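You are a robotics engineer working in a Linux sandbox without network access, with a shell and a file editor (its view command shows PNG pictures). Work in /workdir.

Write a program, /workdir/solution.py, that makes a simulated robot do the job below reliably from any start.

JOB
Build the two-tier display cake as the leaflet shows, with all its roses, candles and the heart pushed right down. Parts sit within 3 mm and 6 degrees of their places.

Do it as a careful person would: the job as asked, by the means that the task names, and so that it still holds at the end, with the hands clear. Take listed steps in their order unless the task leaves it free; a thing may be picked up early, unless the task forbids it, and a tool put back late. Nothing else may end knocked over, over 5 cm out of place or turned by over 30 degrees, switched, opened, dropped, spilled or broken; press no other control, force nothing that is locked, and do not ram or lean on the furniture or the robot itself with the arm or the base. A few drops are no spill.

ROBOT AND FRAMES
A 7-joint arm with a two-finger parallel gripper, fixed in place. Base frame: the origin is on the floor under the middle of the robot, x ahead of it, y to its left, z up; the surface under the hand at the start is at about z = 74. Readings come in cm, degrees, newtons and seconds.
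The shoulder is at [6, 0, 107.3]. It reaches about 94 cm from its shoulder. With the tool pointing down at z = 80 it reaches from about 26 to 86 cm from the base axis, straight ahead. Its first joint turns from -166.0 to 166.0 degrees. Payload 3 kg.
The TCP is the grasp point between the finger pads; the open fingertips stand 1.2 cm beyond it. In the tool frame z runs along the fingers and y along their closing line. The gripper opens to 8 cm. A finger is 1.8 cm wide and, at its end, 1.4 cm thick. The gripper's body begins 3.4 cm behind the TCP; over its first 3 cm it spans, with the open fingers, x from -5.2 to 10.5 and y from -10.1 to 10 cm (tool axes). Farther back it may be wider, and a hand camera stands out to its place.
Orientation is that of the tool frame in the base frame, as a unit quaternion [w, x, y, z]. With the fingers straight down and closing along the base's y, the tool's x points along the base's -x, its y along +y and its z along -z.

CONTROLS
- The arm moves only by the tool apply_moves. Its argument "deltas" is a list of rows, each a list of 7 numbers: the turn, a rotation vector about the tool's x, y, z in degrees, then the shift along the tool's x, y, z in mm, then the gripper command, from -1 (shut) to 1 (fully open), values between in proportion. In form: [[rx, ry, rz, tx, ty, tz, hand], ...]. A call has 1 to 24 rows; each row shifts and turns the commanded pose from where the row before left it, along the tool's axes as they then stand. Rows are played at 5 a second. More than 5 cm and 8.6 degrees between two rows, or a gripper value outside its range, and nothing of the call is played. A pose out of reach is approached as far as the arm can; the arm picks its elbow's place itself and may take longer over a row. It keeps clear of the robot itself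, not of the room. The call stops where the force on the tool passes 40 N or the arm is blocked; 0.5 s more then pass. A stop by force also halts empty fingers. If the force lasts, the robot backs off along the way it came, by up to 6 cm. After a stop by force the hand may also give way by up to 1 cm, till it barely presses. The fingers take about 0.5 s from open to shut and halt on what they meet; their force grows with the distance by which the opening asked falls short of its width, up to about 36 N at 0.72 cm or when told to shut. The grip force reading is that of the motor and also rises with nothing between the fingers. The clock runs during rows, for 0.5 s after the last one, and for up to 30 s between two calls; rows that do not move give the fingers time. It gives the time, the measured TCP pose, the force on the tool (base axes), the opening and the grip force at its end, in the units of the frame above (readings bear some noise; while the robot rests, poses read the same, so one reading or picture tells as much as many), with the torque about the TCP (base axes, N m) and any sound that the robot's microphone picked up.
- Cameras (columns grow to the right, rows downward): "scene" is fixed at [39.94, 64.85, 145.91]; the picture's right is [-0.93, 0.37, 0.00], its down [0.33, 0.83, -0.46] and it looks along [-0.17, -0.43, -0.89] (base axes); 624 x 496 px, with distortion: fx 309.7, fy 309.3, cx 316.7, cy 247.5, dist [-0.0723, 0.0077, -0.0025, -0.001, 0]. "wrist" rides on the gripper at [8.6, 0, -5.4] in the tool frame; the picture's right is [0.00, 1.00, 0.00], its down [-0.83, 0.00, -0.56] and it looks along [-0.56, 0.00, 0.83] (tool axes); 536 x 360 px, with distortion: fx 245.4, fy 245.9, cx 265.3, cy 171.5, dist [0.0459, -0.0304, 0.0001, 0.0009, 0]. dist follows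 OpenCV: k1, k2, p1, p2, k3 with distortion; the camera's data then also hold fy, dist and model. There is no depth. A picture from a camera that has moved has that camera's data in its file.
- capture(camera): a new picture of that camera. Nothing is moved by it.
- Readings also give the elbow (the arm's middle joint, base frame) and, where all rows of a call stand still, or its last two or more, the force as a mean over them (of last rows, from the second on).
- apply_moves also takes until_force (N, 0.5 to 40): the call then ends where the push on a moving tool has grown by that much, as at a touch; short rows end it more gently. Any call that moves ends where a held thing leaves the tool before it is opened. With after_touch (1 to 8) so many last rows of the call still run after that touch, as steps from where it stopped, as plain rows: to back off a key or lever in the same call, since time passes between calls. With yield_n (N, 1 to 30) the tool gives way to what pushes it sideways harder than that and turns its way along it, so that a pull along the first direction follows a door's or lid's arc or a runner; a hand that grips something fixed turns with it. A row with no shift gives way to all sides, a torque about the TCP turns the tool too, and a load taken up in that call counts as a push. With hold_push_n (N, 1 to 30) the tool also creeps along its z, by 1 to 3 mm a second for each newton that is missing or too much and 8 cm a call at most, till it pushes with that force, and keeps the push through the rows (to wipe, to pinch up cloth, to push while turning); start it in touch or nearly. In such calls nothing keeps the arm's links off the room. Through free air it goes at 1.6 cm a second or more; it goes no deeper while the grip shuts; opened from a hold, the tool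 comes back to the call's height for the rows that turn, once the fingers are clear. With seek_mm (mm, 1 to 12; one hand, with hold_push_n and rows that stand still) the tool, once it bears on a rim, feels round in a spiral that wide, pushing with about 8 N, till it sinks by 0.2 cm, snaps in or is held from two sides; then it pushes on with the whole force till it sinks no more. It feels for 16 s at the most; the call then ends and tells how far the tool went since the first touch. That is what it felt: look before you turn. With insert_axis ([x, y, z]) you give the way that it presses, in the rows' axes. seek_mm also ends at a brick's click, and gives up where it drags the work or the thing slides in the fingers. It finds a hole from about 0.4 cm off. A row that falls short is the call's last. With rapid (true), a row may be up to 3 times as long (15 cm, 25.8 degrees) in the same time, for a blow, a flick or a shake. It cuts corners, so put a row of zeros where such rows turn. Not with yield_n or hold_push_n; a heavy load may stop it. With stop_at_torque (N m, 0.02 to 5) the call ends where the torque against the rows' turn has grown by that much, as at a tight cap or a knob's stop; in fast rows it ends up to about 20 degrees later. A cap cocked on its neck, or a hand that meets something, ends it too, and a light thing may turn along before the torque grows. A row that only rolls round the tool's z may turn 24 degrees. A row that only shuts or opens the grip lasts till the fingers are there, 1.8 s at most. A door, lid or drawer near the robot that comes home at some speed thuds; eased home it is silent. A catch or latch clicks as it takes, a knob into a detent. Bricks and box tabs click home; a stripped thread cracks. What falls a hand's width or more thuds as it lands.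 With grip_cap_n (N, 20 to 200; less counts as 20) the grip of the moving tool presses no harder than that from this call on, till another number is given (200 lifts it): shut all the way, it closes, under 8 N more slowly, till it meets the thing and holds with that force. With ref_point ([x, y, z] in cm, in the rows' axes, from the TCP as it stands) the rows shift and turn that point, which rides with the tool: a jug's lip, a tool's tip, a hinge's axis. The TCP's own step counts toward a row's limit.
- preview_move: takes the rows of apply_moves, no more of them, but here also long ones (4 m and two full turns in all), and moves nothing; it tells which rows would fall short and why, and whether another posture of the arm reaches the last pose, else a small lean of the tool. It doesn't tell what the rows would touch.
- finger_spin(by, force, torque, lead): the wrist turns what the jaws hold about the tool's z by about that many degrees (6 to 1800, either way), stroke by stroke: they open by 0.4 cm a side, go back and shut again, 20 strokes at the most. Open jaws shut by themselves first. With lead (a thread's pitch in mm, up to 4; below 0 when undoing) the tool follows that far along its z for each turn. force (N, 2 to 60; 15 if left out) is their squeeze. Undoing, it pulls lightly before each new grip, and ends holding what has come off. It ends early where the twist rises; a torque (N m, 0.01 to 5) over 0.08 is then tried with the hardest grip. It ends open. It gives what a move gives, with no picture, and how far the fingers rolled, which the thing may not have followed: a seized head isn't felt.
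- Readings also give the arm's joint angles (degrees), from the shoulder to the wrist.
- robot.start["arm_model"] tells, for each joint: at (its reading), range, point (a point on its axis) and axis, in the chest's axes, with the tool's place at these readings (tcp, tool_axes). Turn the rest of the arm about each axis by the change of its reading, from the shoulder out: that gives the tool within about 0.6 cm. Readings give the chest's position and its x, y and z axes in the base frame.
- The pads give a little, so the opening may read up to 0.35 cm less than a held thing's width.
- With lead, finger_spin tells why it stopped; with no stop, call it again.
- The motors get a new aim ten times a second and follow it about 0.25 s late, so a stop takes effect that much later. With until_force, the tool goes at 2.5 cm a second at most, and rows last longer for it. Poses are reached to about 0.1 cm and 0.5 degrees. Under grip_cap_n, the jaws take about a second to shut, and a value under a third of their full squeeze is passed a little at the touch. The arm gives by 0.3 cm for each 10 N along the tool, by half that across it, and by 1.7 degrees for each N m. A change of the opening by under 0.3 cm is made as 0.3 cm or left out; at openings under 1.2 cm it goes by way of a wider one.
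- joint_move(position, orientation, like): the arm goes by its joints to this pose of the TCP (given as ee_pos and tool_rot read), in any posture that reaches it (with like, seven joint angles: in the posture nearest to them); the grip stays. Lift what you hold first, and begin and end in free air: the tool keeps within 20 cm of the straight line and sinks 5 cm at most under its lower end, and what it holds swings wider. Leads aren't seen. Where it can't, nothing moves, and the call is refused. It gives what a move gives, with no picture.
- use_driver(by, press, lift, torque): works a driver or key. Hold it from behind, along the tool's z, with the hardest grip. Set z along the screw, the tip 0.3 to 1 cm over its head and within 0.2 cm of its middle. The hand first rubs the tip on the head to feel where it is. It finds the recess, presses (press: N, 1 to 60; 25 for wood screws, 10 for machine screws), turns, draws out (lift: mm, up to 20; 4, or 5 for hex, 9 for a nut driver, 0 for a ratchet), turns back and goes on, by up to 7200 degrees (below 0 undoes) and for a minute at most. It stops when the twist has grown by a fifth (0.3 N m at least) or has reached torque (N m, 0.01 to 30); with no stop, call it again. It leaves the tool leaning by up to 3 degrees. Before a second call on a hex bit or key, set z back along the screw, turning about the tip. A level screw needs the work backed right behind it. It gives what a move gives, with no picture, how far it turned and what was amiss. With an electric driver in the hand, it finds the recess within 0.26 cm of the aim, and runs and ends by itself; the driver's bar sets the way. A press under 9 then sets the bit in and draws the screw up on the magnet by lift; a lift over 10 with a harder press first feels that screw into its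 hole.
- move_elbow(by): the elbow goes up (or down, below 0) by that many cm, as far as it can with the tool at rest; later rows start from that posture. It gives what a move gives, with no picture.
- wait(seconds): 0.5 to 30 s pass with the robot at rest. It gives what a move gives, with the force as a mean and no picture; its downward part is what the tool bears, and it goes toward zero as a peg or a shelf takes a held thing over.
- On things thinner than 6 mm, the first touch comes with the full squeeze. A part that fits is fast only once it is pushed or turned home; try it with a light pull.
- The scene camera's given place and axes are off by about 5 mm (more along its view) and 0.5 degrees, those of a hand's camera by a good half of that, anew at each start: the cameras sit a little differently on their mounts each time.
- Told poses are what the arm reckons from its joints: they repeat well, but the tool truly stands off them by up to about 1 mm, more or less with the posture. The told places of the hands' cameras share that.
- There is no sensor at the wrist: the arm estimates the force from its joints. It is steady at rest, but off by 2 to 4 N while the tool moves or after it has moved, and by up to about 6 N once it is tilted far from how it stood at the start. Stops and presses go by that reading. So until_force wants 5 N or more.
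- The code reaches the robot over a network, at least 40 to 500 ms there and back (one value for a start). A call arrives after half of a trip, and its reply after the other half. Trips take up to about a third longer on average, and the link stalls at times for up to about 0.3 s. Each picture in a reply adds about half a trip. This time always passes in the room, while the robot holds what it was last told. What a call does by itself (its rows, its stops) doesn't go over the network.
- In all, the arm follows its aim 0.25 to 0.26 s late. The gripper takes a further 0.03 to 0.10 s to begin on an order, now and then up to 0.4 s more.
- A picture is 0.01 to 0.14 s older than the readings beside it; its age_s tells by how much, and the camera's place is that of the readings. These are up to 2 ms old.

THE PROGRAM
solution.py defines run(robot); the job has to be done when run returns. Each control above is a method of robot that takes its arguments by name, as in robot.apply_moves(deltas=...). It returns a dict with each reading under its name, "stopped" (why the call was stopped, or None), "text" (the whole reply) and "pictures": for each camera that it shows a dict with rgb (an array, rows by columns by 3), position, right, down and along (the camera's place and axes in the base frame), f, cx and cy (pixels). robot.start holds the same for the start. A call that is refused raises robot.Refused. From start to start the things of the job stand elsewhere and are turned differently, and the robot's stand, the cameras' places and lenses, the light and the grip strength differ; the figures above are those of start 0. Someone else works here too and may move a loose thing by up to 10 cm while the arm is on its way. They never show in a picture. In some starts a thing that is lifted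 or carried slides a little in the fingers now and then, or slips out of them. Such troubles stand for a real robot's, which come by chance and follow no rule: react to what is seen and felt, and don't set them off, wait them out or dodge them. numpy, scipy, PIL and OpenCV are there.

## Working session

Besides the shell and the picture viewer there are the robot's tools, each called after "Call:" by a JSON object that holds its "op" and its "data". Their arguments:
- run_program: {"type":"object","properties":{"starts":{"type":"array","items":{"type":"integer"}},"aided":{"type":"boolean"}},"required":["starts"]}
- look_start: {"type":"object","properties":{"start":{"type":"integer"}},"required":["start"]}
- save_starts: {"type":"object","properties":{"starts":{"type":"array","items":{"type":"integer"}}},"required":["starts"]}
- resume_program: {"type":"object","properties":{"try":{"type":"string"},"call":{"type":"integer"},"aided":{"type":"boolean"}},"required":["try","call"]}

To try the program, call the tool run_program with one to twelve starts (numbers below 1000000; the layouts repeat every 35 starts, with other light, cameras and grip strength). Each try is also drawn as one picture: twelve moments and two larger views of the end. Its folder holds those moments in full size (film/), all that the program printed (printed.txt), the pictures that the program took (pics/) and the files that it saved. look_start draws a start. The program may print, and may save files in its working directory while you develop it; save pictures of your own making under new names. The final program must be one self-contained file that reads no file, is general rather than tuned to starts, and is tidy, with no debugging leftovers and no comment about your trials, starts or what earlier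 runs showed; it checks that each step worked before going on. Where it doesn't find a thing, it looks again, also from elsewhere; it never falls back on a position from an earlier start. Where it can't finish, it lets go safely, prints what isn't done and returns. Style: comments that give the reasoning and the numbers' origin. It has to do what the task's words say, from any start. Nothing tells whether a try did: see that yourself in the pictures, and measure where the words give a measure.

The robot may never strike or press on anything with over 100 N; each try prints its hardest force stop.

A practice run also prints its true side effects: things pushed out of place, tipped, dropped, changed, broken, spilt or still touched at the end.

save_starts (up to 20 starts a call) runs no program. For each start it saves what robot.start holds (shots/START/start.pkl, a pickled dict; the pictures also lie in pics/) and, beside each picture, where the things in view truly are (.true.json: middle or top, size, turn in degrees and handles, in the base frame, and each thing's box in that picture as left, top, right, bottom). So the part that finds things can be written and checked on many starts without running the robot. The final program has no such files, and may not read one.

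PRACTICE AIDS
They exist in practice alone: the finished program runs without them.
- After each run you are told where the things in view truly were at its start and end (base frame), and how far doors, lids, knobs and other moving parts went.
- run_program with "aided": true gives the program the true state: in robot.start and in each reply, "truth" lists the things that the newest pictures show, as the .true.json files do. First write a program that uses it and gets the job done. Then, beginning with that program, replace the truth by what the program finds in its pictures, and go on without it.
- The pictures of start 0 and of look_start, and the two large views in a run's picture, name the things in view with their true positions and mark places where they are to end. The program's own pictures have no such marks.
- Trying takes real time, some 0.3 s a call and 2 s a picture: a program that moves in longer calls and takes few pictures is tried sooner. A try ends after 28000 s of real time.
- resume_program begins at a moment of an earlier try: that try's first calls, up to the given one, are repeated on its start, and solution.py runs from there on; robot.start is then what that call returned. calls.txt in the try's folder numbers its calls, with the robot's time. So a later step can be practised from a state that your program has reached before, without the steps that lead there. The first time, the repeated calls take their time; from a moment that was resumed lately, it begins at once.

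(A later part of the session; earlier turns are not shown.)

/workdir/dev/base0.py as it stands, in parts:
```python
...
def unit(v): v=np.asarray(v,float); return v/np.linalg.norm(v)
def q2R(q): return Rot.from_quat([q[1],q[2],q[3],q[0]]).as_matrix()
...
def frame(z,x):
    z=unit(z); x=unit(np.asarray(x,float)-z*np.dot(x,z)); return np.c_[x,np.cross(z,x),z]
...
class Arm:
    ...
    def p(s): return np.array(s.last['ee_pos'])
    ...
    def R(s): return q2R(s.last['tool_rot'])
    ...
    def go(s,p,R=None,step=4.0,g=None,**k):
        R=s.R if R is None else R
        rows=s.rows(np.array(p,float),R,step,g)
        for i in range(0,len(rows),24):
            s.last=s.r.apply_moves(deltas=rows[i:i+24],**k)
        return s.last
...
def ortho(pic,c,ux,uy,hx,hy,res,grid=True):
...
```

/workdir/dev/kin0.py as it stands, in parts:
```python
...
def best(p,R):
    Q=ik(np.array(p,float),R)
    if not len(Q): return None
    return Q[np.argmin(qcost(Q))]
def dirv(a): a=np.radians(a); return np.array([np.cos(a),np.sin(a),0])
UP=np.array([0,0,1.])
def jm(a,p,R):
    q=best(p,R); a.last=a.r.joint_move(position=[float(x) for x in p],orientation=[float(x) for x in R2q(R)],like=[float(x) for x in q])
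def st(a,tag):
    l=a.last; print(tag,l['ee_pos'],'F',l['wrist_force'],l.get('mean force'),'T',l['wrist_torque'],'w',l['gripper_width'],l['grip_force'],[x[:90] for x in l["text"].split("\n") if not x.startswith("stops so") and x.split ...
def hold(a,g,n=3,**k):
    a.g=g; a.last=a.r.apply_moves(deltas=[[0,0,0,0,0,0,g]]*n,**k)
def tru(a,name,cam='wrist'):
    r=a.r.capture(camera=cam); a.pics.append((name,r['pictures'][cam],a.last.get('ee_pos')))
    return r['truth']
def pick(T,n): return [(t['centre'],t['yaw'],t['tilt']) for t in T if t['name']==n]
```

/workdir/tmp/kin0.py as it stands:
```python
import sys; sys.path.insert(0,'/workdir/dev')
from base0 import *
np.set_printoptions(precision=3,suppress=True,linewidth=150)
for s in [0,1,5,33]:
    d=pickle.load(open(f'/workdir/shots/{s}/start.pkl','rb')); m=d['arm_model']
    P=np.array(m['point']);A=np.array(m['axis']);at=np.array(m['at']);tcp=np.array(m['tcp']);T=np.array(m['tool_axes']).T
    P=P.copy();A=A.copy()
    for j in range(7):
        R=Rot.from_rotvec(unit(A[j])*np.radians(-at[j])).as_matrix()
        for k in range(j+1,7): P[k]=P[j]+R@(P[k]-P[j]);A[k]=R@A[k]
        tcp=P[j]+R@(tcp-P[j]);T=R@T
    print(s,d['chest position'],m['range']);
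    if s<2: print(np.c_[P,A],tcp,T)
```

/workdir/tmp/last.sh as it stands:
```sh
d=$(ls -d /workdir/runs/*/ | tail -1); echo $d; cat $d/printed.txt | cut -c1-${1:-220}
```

```bash
cd /workdir; cat dev/base0.py dev/kin0.py > solution.py; cat >> solution.py <<'E'
def run(robot):
    a=Arm(robot)
    c=np.array([74.2,9,79.5]); D=frame([0,0,-1],[-1,0,0])
    # drag the tier to free ground
    jm(a,c+UP*12,D); hold(a,-1)
    a.go(c+UP*2.2,D);a.go(c+UP*0.5,D,step=0.1,until_force=8); a.go(a.p-UP*0.3,D); 
    a.go(a.p+[-11,3,0],D,step=1);a.go(a.p+UP*12,D)
    c=np.array(pick(tru(a,'end','scene'),'top tier')[0][0]);print(c);c[2]=79.5
    for ph,th,cap in ((12,42,20),(8,42,20),(15,42,20),(20,42,20)):
        b=dirv(100)
        y=b*np.cos(np.radians(ph))-UP*np.sin(np.radians(ph)); z0=unit(-UP+y*y[2]); x0=np.cross(y,z0)
        z=z0*np.cos(np.radians(th))+x0*np.sin(np.radians(th)); R=np.c_[np.cross(y,z),y,z]
        w=5/np.cos(np.radians(ph))+0.3
        k=np.array([-0.85,-w/2,1.15]); p=c-R@k
        print(ph,th,R.T@-UP,best(p,R).round(0))
        jm(a,p+UP*12,R)
        a.go(p+UP*2,R,g=w/4-1);a.go(p+UP*0.5,R,step=1);hold(a,a.g,2); a.go(p-UP*0.6,R,step=0.1,until_force=5); st(a,'down'); print('corner',(a.p+a.R@k-c).round(2))
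        tru(a,'in')
        hold(a,-1,1,grip_cap_n=cap); st(a,'shut')
        print(pick(tru(a,'shut'),'top tier'))
        for i in range(3):
            a.go(a.p+UP*0.15,R,step=1); st(a,'lift')
            if a.last['stopped'] or a.last['gripper_width']<4: break
        else:
            a.go(a.p+UP*1,R,step=1); st(a,'lift')
            a.last=robot.wait(seconds=10); st(a,'wait')
            print(pick(tru(a,'lift'),'top tier'))
            a.go(a.p-UP*1.3,R,step=1)
        hold(a,w/4-1); 
        a.go(a.p+UP*12,R)
        c=np.array(pick(tru(a,'end','scene'),'top tier')[0][0]);print(c);c[2]=79.5
    pickle.dump(a.pics,open('pics.pkl','wb'))
E
```

```text
(no output)
```

Call:
{"op": "run_program", "data": {"starts": [1], "aided": true}}

```text
start 1: the program ran to its end; ended at 105 s after 64 calls; force stops 0; side effects: none; picture: runs/012_start1/film.png
truly, at the start (base frame, cm): cake pillar middle [42.0, -5.8, 75.1], turned -10.0 degrees; sugar rose middle [62.0, -27.4, 76.7], turned -117.0 degrees; cake pillar middle [43.9, 9.5, 75.1], turned -160.0 degrees; sugar rose middle [59.6, -32.0, 76.7], turned -117.0 degrees; cake pillar middle [80.8, -1.5, 75.1], turned 40.0 degrees; sugar rose middle [57.3, -36.7, 76.7], turned -117.0 degrees; cake pillar middle [79.0, -12.3, 75.1], turned -149.0 degrees; sugar rose middle [66.6, -29.7, 76.7], turned -117.0 degrees; separator plate middle [70.5, 27.6, 77.6], turned -57.0 degrees; top tier middle [74.2, 9.0, 76.7], turned -90.0 degrees; heart topper middle [44.8, -30.9, 74.6], turned -135.0 degrees; cake candle middle [64.3, -34.3, 78.9], turned -117.0 degrees; cake candle middle [62.0, -39.0, 78.9], turned -117.0 degrees; cake candle middle [71.3, -32.0, 78.9], turned -117.0 degrees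; cake candle middle [68.9, -36.7, 78.9], turned -117.0 degrees; display cake middle [63.6, -8.0, 78.1], turned -90.0 degrees
truly, at the end (base frame, cm): cake pillar middle [42.0, -5.8, 75.1], turned -10.0 degrees; sugar rose middle [62.0, -27.4, 76.7], turned -117.0 degrees; cake pillar middle [43.9, 9.5, 75.1], turned -160.0 degrees; sugar rose middle [59.6, -32.0, 76.7], turned -117.0 degrees; cake pillar middle [80.8, -1.5, 75.1], turned 40.0 degrees; sugar rose middle [57.3, -36.7, 76.7], turned -117.0 degrees; cake pillar middle [79.0, -12.3, 75.1], turned -149.0 degrees; sugar rose middle [66.6, -29.7, 76.7], turned -117.0 degrees; separator plate middle [70.5, 27.6, 77.6], turned -57.0 degrees; top tier middle [64.7, 9.1, 76.7], turned -90.0 degrees; heart topper middle [44.8, -30.9, 74.6], turned -135.0 degrees; cake candle middle [64.3, -34.3, 78.9], turned -117.0 degrees; cake candle middle [62.0, -39.0, 78.9], turned -117.0 degrees; cake candle middle [71.3, -32.0, 78.9], turned -117.0 degrees; cake candle middle [68.9, -36.7, 78.9], turned -117.0 degrees; pillar block middle [54.6, 16.5, 75.5], turned -90.0 degrees
-1.8, 2.5] None T [0.04, -0.09, -0.08] w 4.51 17.4 []
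lift [62.96, 14.92, 80.63] F [-0.1, -2.1, 1.3] None T [0.14, -0.18, -0.16] w 2.8 0.1 ['stopped in row 1: the held thing left the tool; the commanded pose is now the measured one']
[63.9  9.8 76.7]
8 42 [-0.66261867  0.1391731   0.73591259] [15. 56. -2. 71. -2. 95.  7.]
down [63.53, 12.61, 80.48] F [-0.6, -0.2, 1.5] None T [0.06, -0.12, 0.12] w 5.43 0.0 ['stopped in row 10: the force on the tool changed by as much as was asked; the commanded po']
corner [-0.01 -0.02 -0.04]
shut [63.62, 12.75, 80.81] F [-1.2, -0.9, 4.0] [-0.46, 0.03, 3.45] T [0.22, -0.12, -0.12] w 1.99 1.5 ['stopped in row 1: the held thing left the tool; the commanded pose is now the measured one']
[([64.4, 8.6, 76.7], -87.0, 0)]
lift [63.62, 12.8, 80.99] F [-1.1, 0.7, 2.8] None T [0.22, -0.21, -0.18] w 0.0 0.6 []
[64.3  9.  76.7]
15 42 [-0.64633053  0.25881905  0.71782278] [14. 57.  1. 69. -9. 97. 13.]
down [63.9, 12.0, 80.06] F [-0.9, -3.0, 1.7] None T [0.3, -0.22, -0.04] w 5.4 0.4 ['stopped in row 10: the force on the tool changed by as much as was asked; the commanded po']
corner [-0.02  0.01 -0.11]
shut [63.87, 11.96, 80.1] F [-1.7, -2.3, 4.6] [-0.99, -2.31, 3.1] T [0.32, -0.23, -0.08] w 4.65 18.4 []
[([64.3, 9.1, 76.7], -93.0, 0)]
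lift [63.86, 11.96, 80.16] F [-1.3, -2.5, 0.4] None T [0.34, -0.23, -0.14] w 4.65 18.7 []
lift [63.89, 12.13, 80.6] F [-0.1, 1.7, 4.4] None T [0.15, -0.29, -0.33] w 2.49 3.9 ['stopped in row 1: the held thing left the tool; the commanded pose is now the measured one']
[64.7  8.9 76.7]
20 42 [-0.62877709  0.34202014  0.69832771] [ 16.  59.  -0.  66. -11.  99.  16.]
down [64.3, 12.01, 79.71] F [-0.9, -1.5, 0.5] None T [0.14, -0.12, 0.16] w 5.49 0.4 ['stopped in row 10: the force on the tool changed by as much as was asked; the commanded po']
corner [ 0.01  0.01 -0.17]
shut [64.35, 11.99, 79.8] F [-1.5, -1.0, 3.0] [-1.26, -1.15, 2.06] T [0.06, -0.16, 0.14] w 4.79 17.9 []
[([64.8, 9.0, 76.7], -89.0, 0)]
lift [64.36, 11.99, 79.8] F [-0.8, -0.8, 0.7] None T [0.09, -0.16, 0.14] w 4.79 17.8 []
lift [64.33, 11.97, 80.0] F [-1.0, -0.4, -0.4] None T [0.07, -0.28, -0.06] w 4.73 18.2 []
lift [64.32, 11.97, 80.09] F [-1.2, -0.6, -0.5] None T [0.09, -0.27, -0.11] w 4.73 18.3 []
lift [64.27, 11.96, 81.09] F [-1.4, -0.2, -0.8] None T [0.13, -0.22, -0.1] w 4.73 17.9 []
wait [64.29, 11.97, 81.1] F [-1.1, -0.1, -0.7] [-1.13, -0.11, -0.77] T [0.12, -0.19, -0.11] w 4.73 17.9 []
[([64.8, 8.9, 78.0], -89.0, 2)]
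[64.7  9.1 76.7]
```

```bash
cd /workdir; bash tmp/last.sh 130 | head -16
```

```text
/workdir/runs/012_start1/
[63.3 12.  76.7]
12 42 [-0.6545085   0.20791169  0.72690533] [15. 56.  2. 71. -6. 96. 13.]
down [62.93, 14.86, 80.26] F [-0.9, -1.2, 1.6] None T [0.2, -0.28, -0.12] w 5.4 0.0 ['stopped in row 8: the force on the tool chan
corner [ 0.01 -0.06 -0.07]
shut [62.94, 14.93, 80.29] F [-0.6, -2.5, 2.7] [-0.82, -1.89, 2.5] T [0.05, -0.24, -0.14] w 4.54 18.1 []
[([63.2, 12.1, 76.7], -90.0, 0)]
lift [62.86, 14.85, 80.44] F [0.2, -1.8, 2.5] None T [0.04, -0.09, -0.08] w 4.51 17.4 []
lift [62.96, 14.92, 80.63] F [-0.1, -2.1, 1.3] None T [0.14, -0.18, -0.16] w 2.8 0.1 ['stopped in row 1: the held thing left the t
[63.9  9.8 76.7]
8 42 [-0.66261867  0.1391731   0.73591259] [15. 56. -2. 71. -2. 95.  7.]
down [63.53, 12.61, 80.48] F [-0.6, -0.2, 1.5] None T [0.06, -0.12, 0.12] w 5.43 0.0 ['stopped in row 10: the force on the tool ch
corner [-0.01 -0.02 -0.04]
shut [63.62, 12.75, 80.81] F [-1.2, -0.9, 4.0] [-0.46, 0.03, 3.45] T [0.22, -0.12, -0.12] w 1.99 1.5 ['stopped in row 1: the held 
[([64.4, 8.6, 76.7], -87.0, 0)]
lift [63.62, 12.8, 80.99] F [-1.1, 0.7, 2.8] None T [0.22, -0.21, -0.18] w 0.0 0.6 []
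```

```bash
cd /workdir; pip list 2>/dev/null | head -20 | tr '\n' ';' | tr -s ' '; cat dev/base0.py dev/kin0.py > solution.py; cat >> solution.py <<'E'
def run(robot):
    a=Arm(robot)
    c=np.array([74.2,9,79.5]); D=frame([0,0,-1],[-1,0,0])
    def where():
        c=np.array(pick(robot.capture(camera='scene')['truth'],'top tier')[0][0]);c[2]=79.5; return c
    def home(c):
        jm(a,c+UP*12,D); hold(a,-1,grip_cap_n=20)
        a.go(c+UP*2.2,D);a.go(c+UP*0.5,D,step=0.1,until_force=8); a.go(a.p-UP*0.3,D); 
        a.go([64,11,a.p[2]],D,step=1);a.go(a.p+UP*12,D)
        return where()
    c=home(c)
    for hole in (0,3.3):
     for th in (35,42,50):
      for ph in (20,24,28,32):
        if np.hypot(c[0]-64,c[1]-11)>1.3: c=home(c)
        yaw=pick(robot.capture(camera='scene')['truth'],'top tier')[0][1]
        b=dirv(100 if not hole else (yaw+45-70)%90+70)
        y=b*np.cos(np.radians(ph))-UP*np.sin(np.radians(ph)); z0=unit(-UP+y*y[2]); x0=np.cross(y,z0)
        z=z0*np.cos(np.radians(th))+x0*np.sin(np.radians(th)); R=np.c_[np.cross(y,z),y,z]
        w=(5-hole)/np.cos(np.radians(ph))+0.3
        k=np.array([-0.85,-w/2,1.15]); p=c+b*hole-R@k
        jm(a,p+UP*8,R)
        a.go(p+UP*2,R,g=w/4-1);a.go(p+UP*0.5,R,step=1);hold(a,a.g,2); a.go(p-UP*0.6,R,step=0.1,until_force=5); s='hole %.1f th %d ph %d'%(hole,th,ph)+' corner %s'%(a.p+a.R@k-c-b*hole).round(2)
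        z0=a.p[2]
        hold(a,-1,1,grip_cap_n=20); s+=' w %.2f rise %.2f Fz %.1f'%(a.last['gripper_width'],a.p[2]-z0,a.last['wrist_force'][2]); w0=a.last['gripper_width']; p0=a.p
        a.go(p0+UP*0.6,R,step=0.1); 
        if not a.last['stopped'] and a.last['gripper_width']>w0-0.4:
            a.go(p0+UP*3,R,step=1); s+=' up w %.2f'%a.last['gripper_width']
            a.last=robot.apply_moves(deltas=[[0,0,0,*(R.T@np.array(v)*10),-1] for v in ([0,0,3],[0,3,0],[0,-3,0],[3,0,0],[-3,0,0],[0,0,-3])])
            s+=' shaken w %.2f %s'%(a.last['gripper_width'],pick(robot.capture(camera='scene')['truth'],'top tier'))
            a.go(p0+UP*0.1,R,step=1)
        else: s+=' LOST'
        print(s)
        hold(a,w/4-1); 
        a.go(a.p+UP*8,R)
        c=where()
E
```

```text
(no output)
```

Call:
{"op": "run_program", "data": {"starts": [1], "aided": true}}

```text
start 1: the program crashed; ended at 507 s after 321 calls; force stops 0; side effects: none; picture: runs/013_start1/film.png
truly, at the start (base frame, cm): cake pillar middle [42.0, -5.8, 75.1], turned -10.0 degrees; sugar rose middle [62.0, -27.4, 76.7], turned -117.0 degrees; cake pillar middle [43.9, 9.5, 75.1], turned -160.0 degrees; sugar rose middle [59.6, -32.0, 76.7], turned -117.0 degrees; cake pillar middle [80.8, -1.5, 75.1], turned 40.0 degrees; sugar rose middle [57.3, -36.7, 76.7], turned -117.0 degrees; cake pillar middle [79.0, -12.3, 75.1], turned -149.0 degrees; sugar rose middle [66.6, -29.7, 76.7], turned -117.0 degrees; separator plate middle [70.5, 27.6, 77.6], turned -57.0 degrees; top tier middle [74.2, 9.0, 76.7], turned -90.0 degrees; heart topper middle [44.8, -30.9, 74.6], turned -135.0 degrees; cake candle middle [64.3, -34.3, 78.9], turned -117.0 degrees; cake candle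 middle [62.0, -39.0, 78.9], turned -117.0 degrees; cake candle middle [71.3, -32.0, 78.9], turned -117.0 degrees; cake candle middle [68.9, -36.7, 78.9], turned -117.0 degrees; display cake middle [63.6, -8.0, 78.1], turned -90.0 degrees
truly, at the end (base frame, cm): cake pillar middle [42.0, -5.8, 75.1], turned -10.0 degrees; sugar rose middle [62.0, -27.4, 76.7], turned -117.0 degrees; cake pillar middle [43.9, 9.5, 75.1], turned -160.0 degrees; sugar rose middle [59.6, -32.0, 76.7], turned -117.0 degrees; cake pillar middle [80.8, -1.5, 75.1], turned 40.0 degrees; sugar rose middle [57.3, -36.7, 76.7], turned -117.0 degrees; cake pillar middle [79.0, -12.3, 75.1], turned -149.0 degrees; sugar rose middle [66.6, -29.7, 76.7], turned -117.0 degrees; separator plate middle [72.5, 29.8, 77.6], turned -38.0 degrees; top tier middle [64.8, 10.8, 76.7], turned -64.0 degrees; heart topper middle [44.8, -30.9, 74.6], turned -135.0 degrees; cake candle middle [64.3, -34.3, 78.9], turned -117.0 degrees; cake candle middle [62.0, -39.0, 78.9], turned -117.0 degrees; cake candle middle [71.3, -32.0, 78.9], turned -117.0 degrees; cake candle middle [68.9, -36.7, 78.9], turned -117.0 degrees; pillar block middle [54.6, 16.5, 75.5], turned -90.0 degrees
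3 [([64.2, 12.2, 79.8], -84.0, 2)]
hole 0.0 th 42 ph 24 corner [-0.01 -0.   -0.22] w 4.96 rise 0.16 Fz 5.2 up w 4.76 shaken w 4.73 [([63.9, 11.0, 79.7], -84.0, 6)]
hole 0.0 th 42 ph 28 corner [ 0.02  0.02 -0.23] w 5.21 rise 0.24 Fz 3.8 up w 4.70 shaken w 4.70 [([64.4, 11.3, 79.7], -77.0, 10)]
hole 0.0 th 42 ph 32 corner [ 0.11 -0.04 -0.25] w 5.43 rise 0.25 Fz 4.5 up w 4.73 shaken w 4.70 [([64.5, 11.5, 79.6], -74.0, 13)]
hole 0.0 th 50 ph 20 corner [-0.03 -0.02 -0.16] w 4.79 rise 0.08 Fz 2.4 up w 4.79 shaken w 4.79 [([65.4, 12.1, 82.8], -74.0, 0)]
hole 0.0 th 50 ph 24 corner [ 0.04  0.01 -0.18] w 4.90 rise 0.16 Fz 3.7 up w 4.79 shaken w 4.79 [([64.4, 14.3, 82.8], -73.0, 3)]
hole 0.0 th 50 ph 28 corner [ 0.02  0.04 -0.24] w 5.21 rise 0.21 Fz 3.2 up w 4.79 shaken w 4.79 [([65.2, 11.1, 82.7], -73.0, 7)]
hole 0.0 th 50 ph 32 corner [-0.04 -0.03 -0.27] w 5.49 rise 0.27 Fz 4.7 LOST
hole 3.3 th 35 ph 20 corner [ 0.01  0.01 -0.07] w 1.20 rise 0.02 Fz -0.7 up w 1.20 shaken w 1.18 [([63.8, 11.8, 79.7], -81.0, 2)]
hole 3.3 th 35 ph 24 corner [-0.01 -0.01 -0.1 ] w 1.26 rise 0.10 Fz 0.7 up w 1.18 shaken w 1.18 [([63.9, 11.6, 79.8], -82.0, 1)]
hole 3.3 th 35 ph 28 corner [-0.    0.03 -0.17] w 1.29 rise 0.19 Fz 4.2 LOST
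hole 3.3 th 35 ph 32 corner [-0.02 -0.04 -0.05] w 1.32 rise 0.13 Fz 2.6 LOST
hole 3.3 th 42 ph 20 corner [ 0.03  0.01 -0.1 ] w 1.20 rise 0.05 Fz 1.5 up w 1.18 shaken w 1.18 [([65.1, 11.3, 79.7], -75.0, 2)]
hole 3.3 th 42 ph 24 corner [-0.02  0.03 -0.12] w 1.26 rise 0.08 Fz 2.0 up w 1.20 shaken w 1.18 [([65.3, 11.3, 79.8], -73.0, 3)]
hole 3.3 th 42 ph 28 corner [ 0.    0.06 -0.18] w 1.29 rise 0.20 Fz 3.8 up w 1.23 shaken w 1.18 [([65.4, 11.4, 80.0], -70.0, 4)]
hole 3.3 th 42 ph 32 corner [-0.   -0.    0.29] w 0.00 rise 0.13 Fz 3.3 up w 0.00 shaken w 0.00 [([64.8, 10.8, 76.7], -64.0, 0)]
Traceback (most recent call last):
  File "solution.py", line 121, in run
    jm(a,p+UP*8,R)
    ~~^^^^^^^^^^^^
  File "solution.py", line 91, in jm
    q=best(p,R); a.last=a.r.joint_move(position=[float(x) for x in p],orientation=[float(x) for x in R2q(R)],like=[float(x) for x in q])
                                                                                                                                     ^
TypeError: 'NoneType' object is not iterable
```

```bash
cd /workdir; bash tmp/last.sh 150 | head -6; pip list 2>/dev/null | tr '\n' ';' | tr -s ' '
```

```text
/workdir/runs/013_start1/
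hole 0.0 th 35 ph 20 corner [ 0.06  0.15 -0.18] w 4.82 rise 0.09 Fz 2.7 up w 4.73 shaken w 4.70 [([64.2, 11.2, 79.7], -88.0, 4)]
hole 0.0 th 35 ph 24 corner [-0.03 -0.03 -0.19] w 4.93 rise 0.15 Fz 4.4 up w 4.73 shaken w 4.73 [([64.2, 11.3, 79.8], -88.0, 6)]
hole 0.0 th 35 ph 28 corner [ 0.01 -0.01 -0.23] w 5.21 rise 0.24 Fz 3.6 up w 4.73 shaken w 4.70 [([64.2, 11.3, 79.7], -90.0, 10)]
hole 0.0 th 35 ph 32 corner [ 0.05  0.02 -0.25] w 5.43 rise 0.27 Fz 9.0 up w 4.70 shaken w 4.70 [([64.1, 11.7, 79.5], -89.0, 14)]
hole 0.0 th 42 ph 20 corner [-0.01 -0.01 -0.12] w 4.79 rise 0.05 Fz 3.0 up w 4.73 shaken w 4.73 [([64.2, 12.2, 79.8], -84.0, 2)]
```

```bash
cd /workdir; cat > tmp/t.py <<'E'
exec(open('/workdir/dev/base0.py').read())
L=pickle.load(open('runs/008_start1/pics.pkl','rb'))
ims=[]
def view(p,c,R,tag):
    d=R.T@(np.array(p['position'])-c); print(tag,unit(d).round(2),np.linalg.norm(d).round())
    if abs(d[1])>abs(d[0]): im=ortho(p,c+R@[0,0,-12],R[:,0],R[:,2],16,16,0.06)
    else: im=ortho(p,c+R@[np.sign(d[0])*5,0,-12],R[:,1],R[:,2],16,16,0.06)
    ims.append(im[:530,:530])
for s in (31,18,33,24,12,6):
    d=pickle.load(open(f'shots/{s}/start.pkl','rb')); view(d['pictures']['scene'],np.array(d['ee_pos']),q2R(d['tool_rot']),s)
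ims=ims[:1]+ims[2:3]
for (n,p,c),x in zip(L,([0.7,0.5,0],[0.5,-0.7,0])): view(p,np.array(c),frame([0,0,-1],x),n)
cv2.imwrite('tmp/a.png',np.hstack(ims))
E
python3 tmp/t.py
```

```text
31 [-0.02 -0.95 -0.32] 66.0
18 [ 0.42 -0.79 -0.45] 46.0
33 [-0.59 -0.36 -0.72] 48.0
24 [ 0.45 -0.72 -0.53] 81.0
12 [-0.59  0.37 -0.72] 51.0
6 [-0.39  0.59 -0.71] 53.0
sc [-0.72  0.25 -0.65] 40.0
sc [ 0.25  0.72 -0.65] 40.0
```

View /workdir/tmp/a.png

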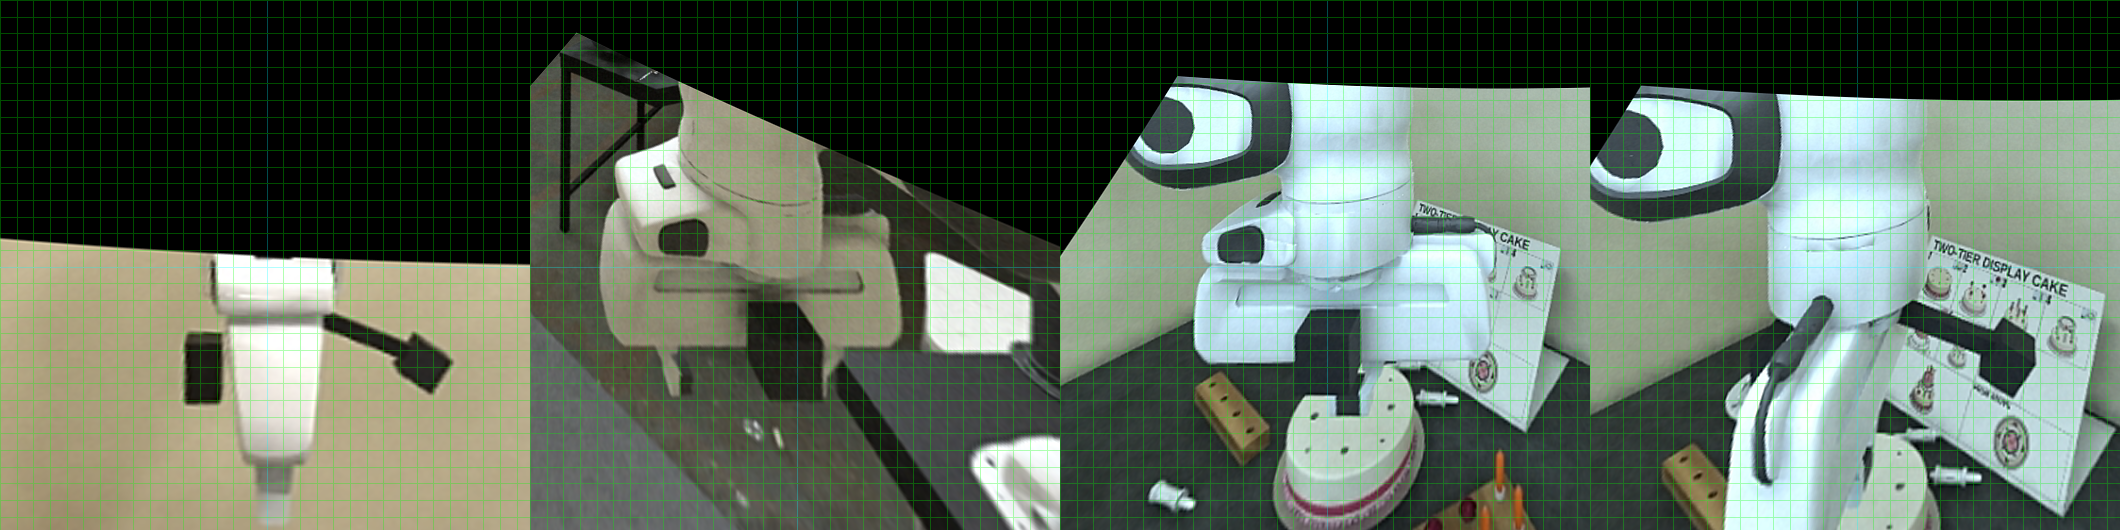

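```bash
cd /workdir; ls; ls dev tmp runs; cat dev/base0.py; cat dev/kin0.py
```

```text
dev
pics
runs
shots
solution.py
start0
tmp
dev:
base0.py
kin0.py

runs:
002_start1
004_start1
005_start1
006_start1
007_start1
008_start1
009_start1
010_start1
011_start1
012_start1
013_start1

tmp:
a.png
b.png
kin0.py
last.sh
m_scene_0.png
m_scene_18.png
m_scene_27.png
m_scene_9.png
m_wrist_0.png
m_wrist_18.png
m_wrist_27.png
m_wrist_9.png
mont.py
show.py
t.py
import numpy as np, cv2, pickle, time
from scipy.spatial.transform import Rotation as Rot
def unit(v): v=np.asarray(v,float); return v/np.linalg.norm(v)
def q2R(q): return Rot.from_quat([q[1],q[2],q[3],q[0]]).as_matrix()
def R2q(R): x,y,z,w=Rot.from_matrix(R).as_quat(); return [w,x,y,z]
def frame(z,x):
    z=unit(z); x=unit(np.asarray(x,float)-z*np.dot(x,z)); return np.c_[x,np.cross(z,x),z]
def rays(pic,uv):
    K=np.array([[pic['f'],0,pic['cx']],[0,pic['fy'],pic['cy']],[0,0,1.]])
    n=cv2.undistortPoints(np.asarray(uv,float).reshape(-1,1,2),K,np.array(pic['dist'],float)).reshape(-1,2)
    return n[:,:1]*np.array(pic['right'])+n[:,1:]*np.array(pic['down'])+np.array(pic['along'])
def onz(pic,uv,z):
    d=rays(pic,uv);o=np.array(pic['position']);return o+d*((z-o[2])/d[:,2:])
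CAMP=np.array([8.6,0,-5.4]); CAMR=np.c_[[0,1,0],[-0.8275,0,-0.5613],[-0.5613,0,0.8275]]
def campose(eye,at,down):
    al=unit(np.array(at,float)-eye); dn=unit(np.array(down,float)-al*np.dot(down,al)); C=np.c_[np.cross(dn,al),dn,al]
    R=C@CAMR.T; return np.array(eye)-R@CAMP,R
class Arm:
    def __init__(s,robot): s.r=robot; s.last=robot.start; s.g=1.0; s.pics=[]
    @property
    def p(s): return np.array(s.last['ee_pos'])
    @property
    def R(s): return q2R(s.last['tool_rot'])
    def rows(s,p,R,step=4.0,g=None,p0=None,R0=None):
        p0=s.p if p0 is None else p0; R0=s.R if R0 is None else R0
        if g is not None: s.g=g
        rv=Rot.from_matrix(R0.T@R).as_rotvec()
        n=int(max(1,np.ceil(np.linalg.norm(p-p0)/step),np.ceil(np.degrees(np.linalg.norm(rv))/8)))
        rows=[]
        for i in range(n):
            Ri=R0@Rot.from_rotvec(rv*i/n).as_matrix()
            rows.append([*np.degrees(rv/n),*(Ri.T@(p-p0)/n*10),s.g])
        return [[float(x) for x in r] for r in rows]
    def go(s,p,R=None,step=4.0,g=None,**k):
        R=s.R if R is None else R
        rows=s.rows(np.array(p,float),R,step,g)
        for i in range(0,len(rows),24):
            s.last=s.r.apply_moves(deltas=rows[i:i+24],**k)
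        return s.last
    def snap(s,name,cam='wrist'):
        r=s.r.capture(camera=cam); pic=r['pictures'][cam]; s.pics.append((name,pic,{k:v for k,v in s.last.items() if k!='pictures'})); return pic
def proj(pic,P):
    d=np.asarray(P,float)-np.array(pic['position']);z=d@np.array(pic['along']);x=d@np.array(pic['right'])/z;y=d@np.array(pic['down'])/z
    k1,k2,p1,p2,k3=pic['dist'];r2=x*x+y*y;f=1+k1*r2+k2*r2*r2+k3*r2**3
    return np.stack([pic['cx']+pic['f']*(x*f+2*p1*x*y+p2*(r2+2*x*x)),pic['cy']+pic['fy']*(y*f+p1*(r2+2*y*y)+2*p2*x*y)],-1)
def ortho(pic,c,ux,uy,hx,hy,res,grid=True):
    X,Y=np.meshgrid(np.arange(-hx,hx,res),np.arange(-hy,hy,res));P=np.array(c)+X[...,None]*np.array(ux)+Y[...,None]*np.array(uy)
    uv=proj(pic,P).astype(np.float32);im=cv2.remap(pic['rgb'][:,:,::-1].copy(),uv[...,0],uv[...,1],cv2.INTER_CUBIC)
    if grid:
        o=im.copy()
        for x in range(-int(hx),int(hx)+1): cv2.line(o,(int(round((x+hx)/res)),0),(int(round((x+hx)/res)),9999),(0,255,0) if x else (255,255,0),1)
        for y in range(-int(hy),int(hy)+1): cv2.line(o,(0,int(round((y+hy)/res))),(9999,int(round((y+hy)/res))),(0,255,0) if y else (255,255,0),1)
        im=cv2.addWeighted(im,.7,o,.3,0)
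    return im
SH=np.array([6.,0,107.3])
LIM=np.array([[-164,164],[-99,99],[-164,164],[6,174],[-164,164],[-33,179],[-209,119.]])
def rz(a):
    c,s=np.cos(a),np.sin(a);o=np.zeros(np.shape(a)+(3,3));o[...,0,0]=c;o[...,0,1]=-s;o[...,1,0]=s;o[...,1,1]=c;o[...,2,2]=1;return o
def ry(a):
    c,s=np.cos(a),np.sin(a);o=np.zeros(np.shape(a)+(3,3));o[...,0,0]=c;o[...,0,2]=s;o[...,2,0]=-s;o[...,2,2]=c;o[...,1,1]=1;return o
def fk(q):
    q=np.radians(q);R3=rz(q[...,0])@ry(q[...,1])@rz(q[...,2]);E=SH+R3@[8.25,0,31.6]
    R4=R3@ry(q[...,3]);W=E+R4@[-8.25,0,38.4];R6=R4@rz(q[...,4])@ry(q[...,5]);p=W+R6@[-8.8,0,20.7]
    return p,R6@rz(q[...,6]),E,W
def ik(p,R,step=3.):
    q7=np.radians(np.arange(LIM[6,0],LIM[6,1],step));R6=R@rz(-q7);W=p-R6@[-8.8,0,20.7]
    v=np.einsum('nji,nj->ni',R6,SH-W);d2=(v**2).sum(1)
    a=np.hypot(8.25,31.6);b=np.hypot(8.25,38.4);c=(d2-a*a-b*b)/(2*a*b)
    ok=np.abs(c)<1;q4=np.arccos(np.clip(c,-1,1))+np.arctan2(8.25,31.6)+np.arctan2(8.25,38.4)
    u=-(np.array([-8.25,0,38.4])+ry(-q4)@[8.25,0,31.6])
    r=np.hypot(v[:,0],v[:,2]);ok&=np.abs(u[:,2])<r;out=[]
    for sg in(1,-1):
        q6=-np.arctan2(v[:,0],v[:,2])+sg*np.arccos(np.clip(u[:,2]/r,-1,1))
        w=np.einsum('nij,nj->ni',ry(q6),v);q5=np.arctan2(0,u[:,0])-np.arctan2(w[:,1],w[:,0])
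        R3=R6@ry(-q6)@rz(-q5)@ry(-q4)
        for s2 in(1,-1):
            q=np.degrees(np.c_[np.arctan2(s2*R3[:,1,2],s2*R3[:,0,2]),s2*np.arccos(np.clip(R3[:,2,2],-1,1)),np.arctan2(s2*R3[:,2,1],-s2*R3[:,2,0]),q4,q5,q6,q7])
            mid=LIM.mean(1);q=(q-mid+180)%360-180+mid
            out.append(q[ok&((q>LIM[:,0])&(q<LIM[:,1])).all(1)])
    return np.vstack(out)
def qcost(q):
    m=np.minimum(q-LIM[:,0],LIM[:,1]-q)
    return (np.maximum(0,25-m)**2).sum(-1)/100+(q[...,2]/60)**2+(q[...,4]/120)**2
def best(p,R):
    Q=ik(np.array(p,float),R)
    if not len(Q): return None
    return Q[np.argmin(qcost(Q))]
def dirv(a): a=np.radians(a); return np.array([np.cos(a),np.sin(a),0])
UP=np.array([0,0,1.])
def jm(a,p,R):
    q=best(p,R); a.last=a.r.joint_move(position=[float(x) for x in p],orientation=[float(x) for x in R2q(R)],like=[float(x) for x in q])
def st(a,tag):
    l=a.last; print(tag,l['ee_pos'],'F',l['wrist_force'],l.get('mean force'),'T',l['wrist_torque'],'w',l['gripper_width'],l['grip_force'],[x[:90] for x in l["text"].split("\n") if not x.startswith("stops so") and x.split(':')[0] not in('clock','ee_pos','tool_rot','wrist_force','mean force','wrist_torque','gripper_width','grip_force','joint angles','elbow','chest position','chest axes',"joints allow a turn about the tool's z of")])
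def hold(a,g,n=3,**k):
    a.g=g; a.last=a.r.apply_moves(deltas=[[0,0,0,0,0,0,g]]*n,**k)
def tru(a,name,cam='wrist'):
    r=a.r.capture(camera=cam); a.pics.append((name,r['pictures'][cam],a.last.get('ee_pos')))
    return r['truth']
def pick(T,n): return [(t['centre'],t['yaw'],t['tilt']) for t in T if t['name']==n]
```

View /workdir/start0/pics/000_scene.png

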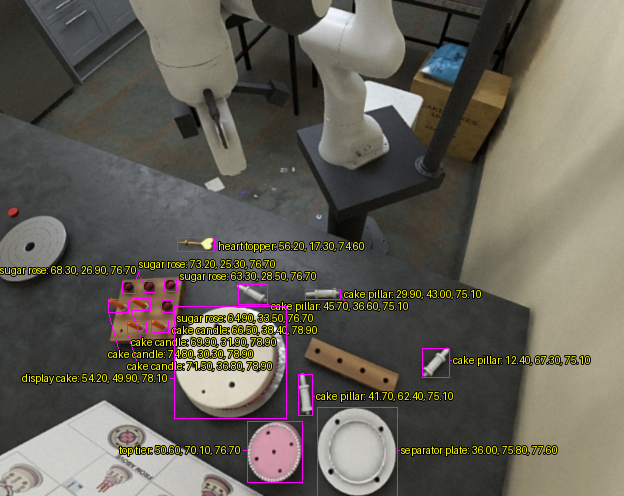

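View /workdir/start0/pics/000_wrist.png

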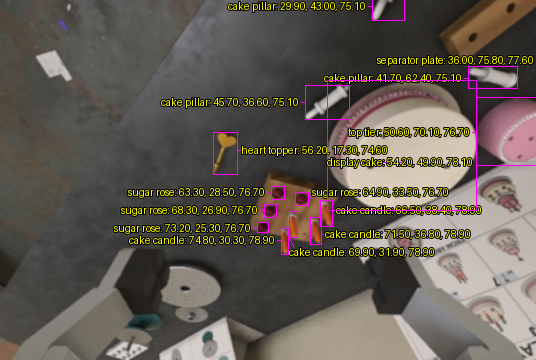

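```bash
cd /workdir; cat tmp/show.py; cat tmp/last.sh; python3 - <<'E'
import json
d=json.load(open('shots/0/pics/000_scene.true.json'))
print(type(d)); 
for t in (d if isinstance(d,list) else d['things']): print(t)
E
cat shots/0/pics/000_wrist.json; python3 tmp/show.py runs/005_start1/pics.pkl cake,tier,plate,pillar,heart,block 1 3
```

```text
import pickle,cv2,numpy as np,sys
P=pickle.load(open(sys.argv[1],'rb')); names=sys.argv[2].split(','); sc=float(sys.argv[3]); nc=int(sys.argv[4])
ims=[]
for nm in names:
    for n,p,*_ in P:
        if n==nm:
            im=cv2.resize(p['rgb'][:,:,::-1],(int(536*sc),int(360*sc)),interpolation=cv2.INTER_CUBIC); cv2.putText(im,n,(5,20),0,0.7,(0,255,255),2); ims.append(im)
while len(ims)%nc: ims.append(ims[0]*0)
cv2.imwrite('/workdir/tmp/a.png',np.vstack([np.hstack(ims[i:i+nc]) for i in range(0,len(ims),nc)]))
d=$(ls -d /workdir/runs/*/ | tail -1); echo $d; cat $d/printed.txt | cut -c1-${1:-220}
<class 'dict'>
{'name': 'cake pillar', 'centre': [29.9, 43.0, 75.1], 'size': [2.2, 2.2, 8.3], 'yaw': -109.0, 'tilt': 90, 'foot_top_z': [74.0, 76.2], 'box': [305, 289, 340, 299]}
{'name': 'sugar rose', 'centre': [63.3, 28.5, 76.7], 'size': [2.6, 2.6, 4.2], 'yaw': -18.0, 'tilt': 0, 'foot_top_z': [74.6, 78.8], 'box': [164, 279, 176, 291]}
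{'name': 'cake pillar', 'centre': [41.7, 62.4, 75.1], 'size': [2.2, 2.2, 8.3], 'yaw': -12.0, 'tilt': 90, 'foot_top_z': [73.6, 76.6], 'box': [298, 374, 312, 415]}
{'name': 'sugar rose', 'centre': [68.3, 26.9, 76.7], 'size': [2.6, 2.6, 4.2], 'yaw': -18.0, 'tilt': 0, 'foot_top_z': [74.6, 78.8], 'box': [143, 281, 155, 292]}
{'name': 'cake pillar', 'centre': [45.7, 36.6, 75.1], 'size': [2.2, 2.2, 8.3], 'yaw': -140.0, 'tilt': 90, 'foot_top_z': [74.0, 76.2], 'box': [238, 284, 267, 304]}
{'name': 'sugar rose', 'centre': [73.2, 25.3, 76.7], 'size': [2.6, 2.6, 4.2], 'yaw': -18.0, 'tilt': 0, 'foot_top_z': [74.6, 78.8], 'box': [122, 281, 135, 293]}
{'name': 'cake pillar', 'centre': [12.4, 67.3, 75.1], 'size': [2.2, 2.2, 8.3], 'yaw': 110.0, 'tilt': 90, 'foot_top_z': [74.0, 76.2], 'box': [422, 348, 449, 377]}
{'name': 'sugar rose', 'centre': [64.9, 33.5, 76.7], 'size': [2.6, 2.6, 4.2], 'yaw': -18.0, 'tilt': 0, 'foot_top_z': [74.6, 78.8], 'box': [161, 300, 173, 312]}
{'name': 'separator plate', 'centre': [36.0, 75.8, 77.6], 'size': [15.0, 15.0, 1.2], 'yaw': -31.0, 'tilt': 0, 'foot_top_z': [77.0, 78.2], 'box': [317, 407, 397, 496]}
{'name': 'top tier', 'centre': [50.6, 70.1, 76.7], 'size': [10.0, 10.0, 5.5], 'yaw': -45.0, 'tilt': 0, 'foot_top_z': [74.0, 79.5], 'box': [247, 421, 302, 482]}
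{'name': 'heart topper', 'centre': [56.2, 17.3, 74.6], 'size': [3.5, 1.4, 9.5], 'yaw': -114.0, 'tilt': 93, 'foot_top_z': [73.7, 75.5], 'box': [177, 237, 214, 251]}
{'name': 'cake candle', 'centre': [69.9, 31.9, 78.9], 'size': [1.5, 1.5, 8.7], 'yaw': -18.0, 'tilt': 0, 'foot_top_z': [74.6, 83.3], 'box': [131, 298, 150, 310]}
{'name': 'cake candle', 'centre': [74.8, 30.3, 78.9], 'size': [1.5, 1.5, 8.7], 'yaw': -18.0, 'tilt': 0, 'foot_top_z': [74.6, 83.3], 'box': [108, 299, 128, 312]}
{'name': 'cake candle', 'centre': [66.5, 38.4, 78.9], 'size': [1.5, 1.5, 8.7], 'yaw': -18.0, 'tilt': 0, 'foot_top_z': [74.6, 83.3], 'box': [151, 319, 168, 332]}
{'name': 'cake candle', 'centre': [71.5, 36.8, 78.9], 'size': [1.5, 1.5, 8.7], 'yaw': -18.0, 'tilt': 0, 'foot_top_z': [74.6, 83.3], 'box': [127, 321, 146, 333]}
{'name': 'display cake', 'centre': [54.2, 49.9, 78.1], 'size': [23.6, 23.6, 8.2], 'yaw': -45.0, 'tilt': 0, 'foot_top_z': [74.0, 82.2], 'box': [174, 306, 286, 418]}
{"position": [31.45, 26.32, 116.9], "right": [0.0011, 1.0, -0.0002], "down": [0.8275, -0.0009, 0.5613], "along": [0.5613, -0.0008, -0.8275], "f": 245.4, "cx": 265.3, "cy": 171.5, "fy": 245.9, "dist": [0.0459, -0.0304, 0.0001, 0.0009, 0], "model": "radial", "age_s": 0.041}
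```

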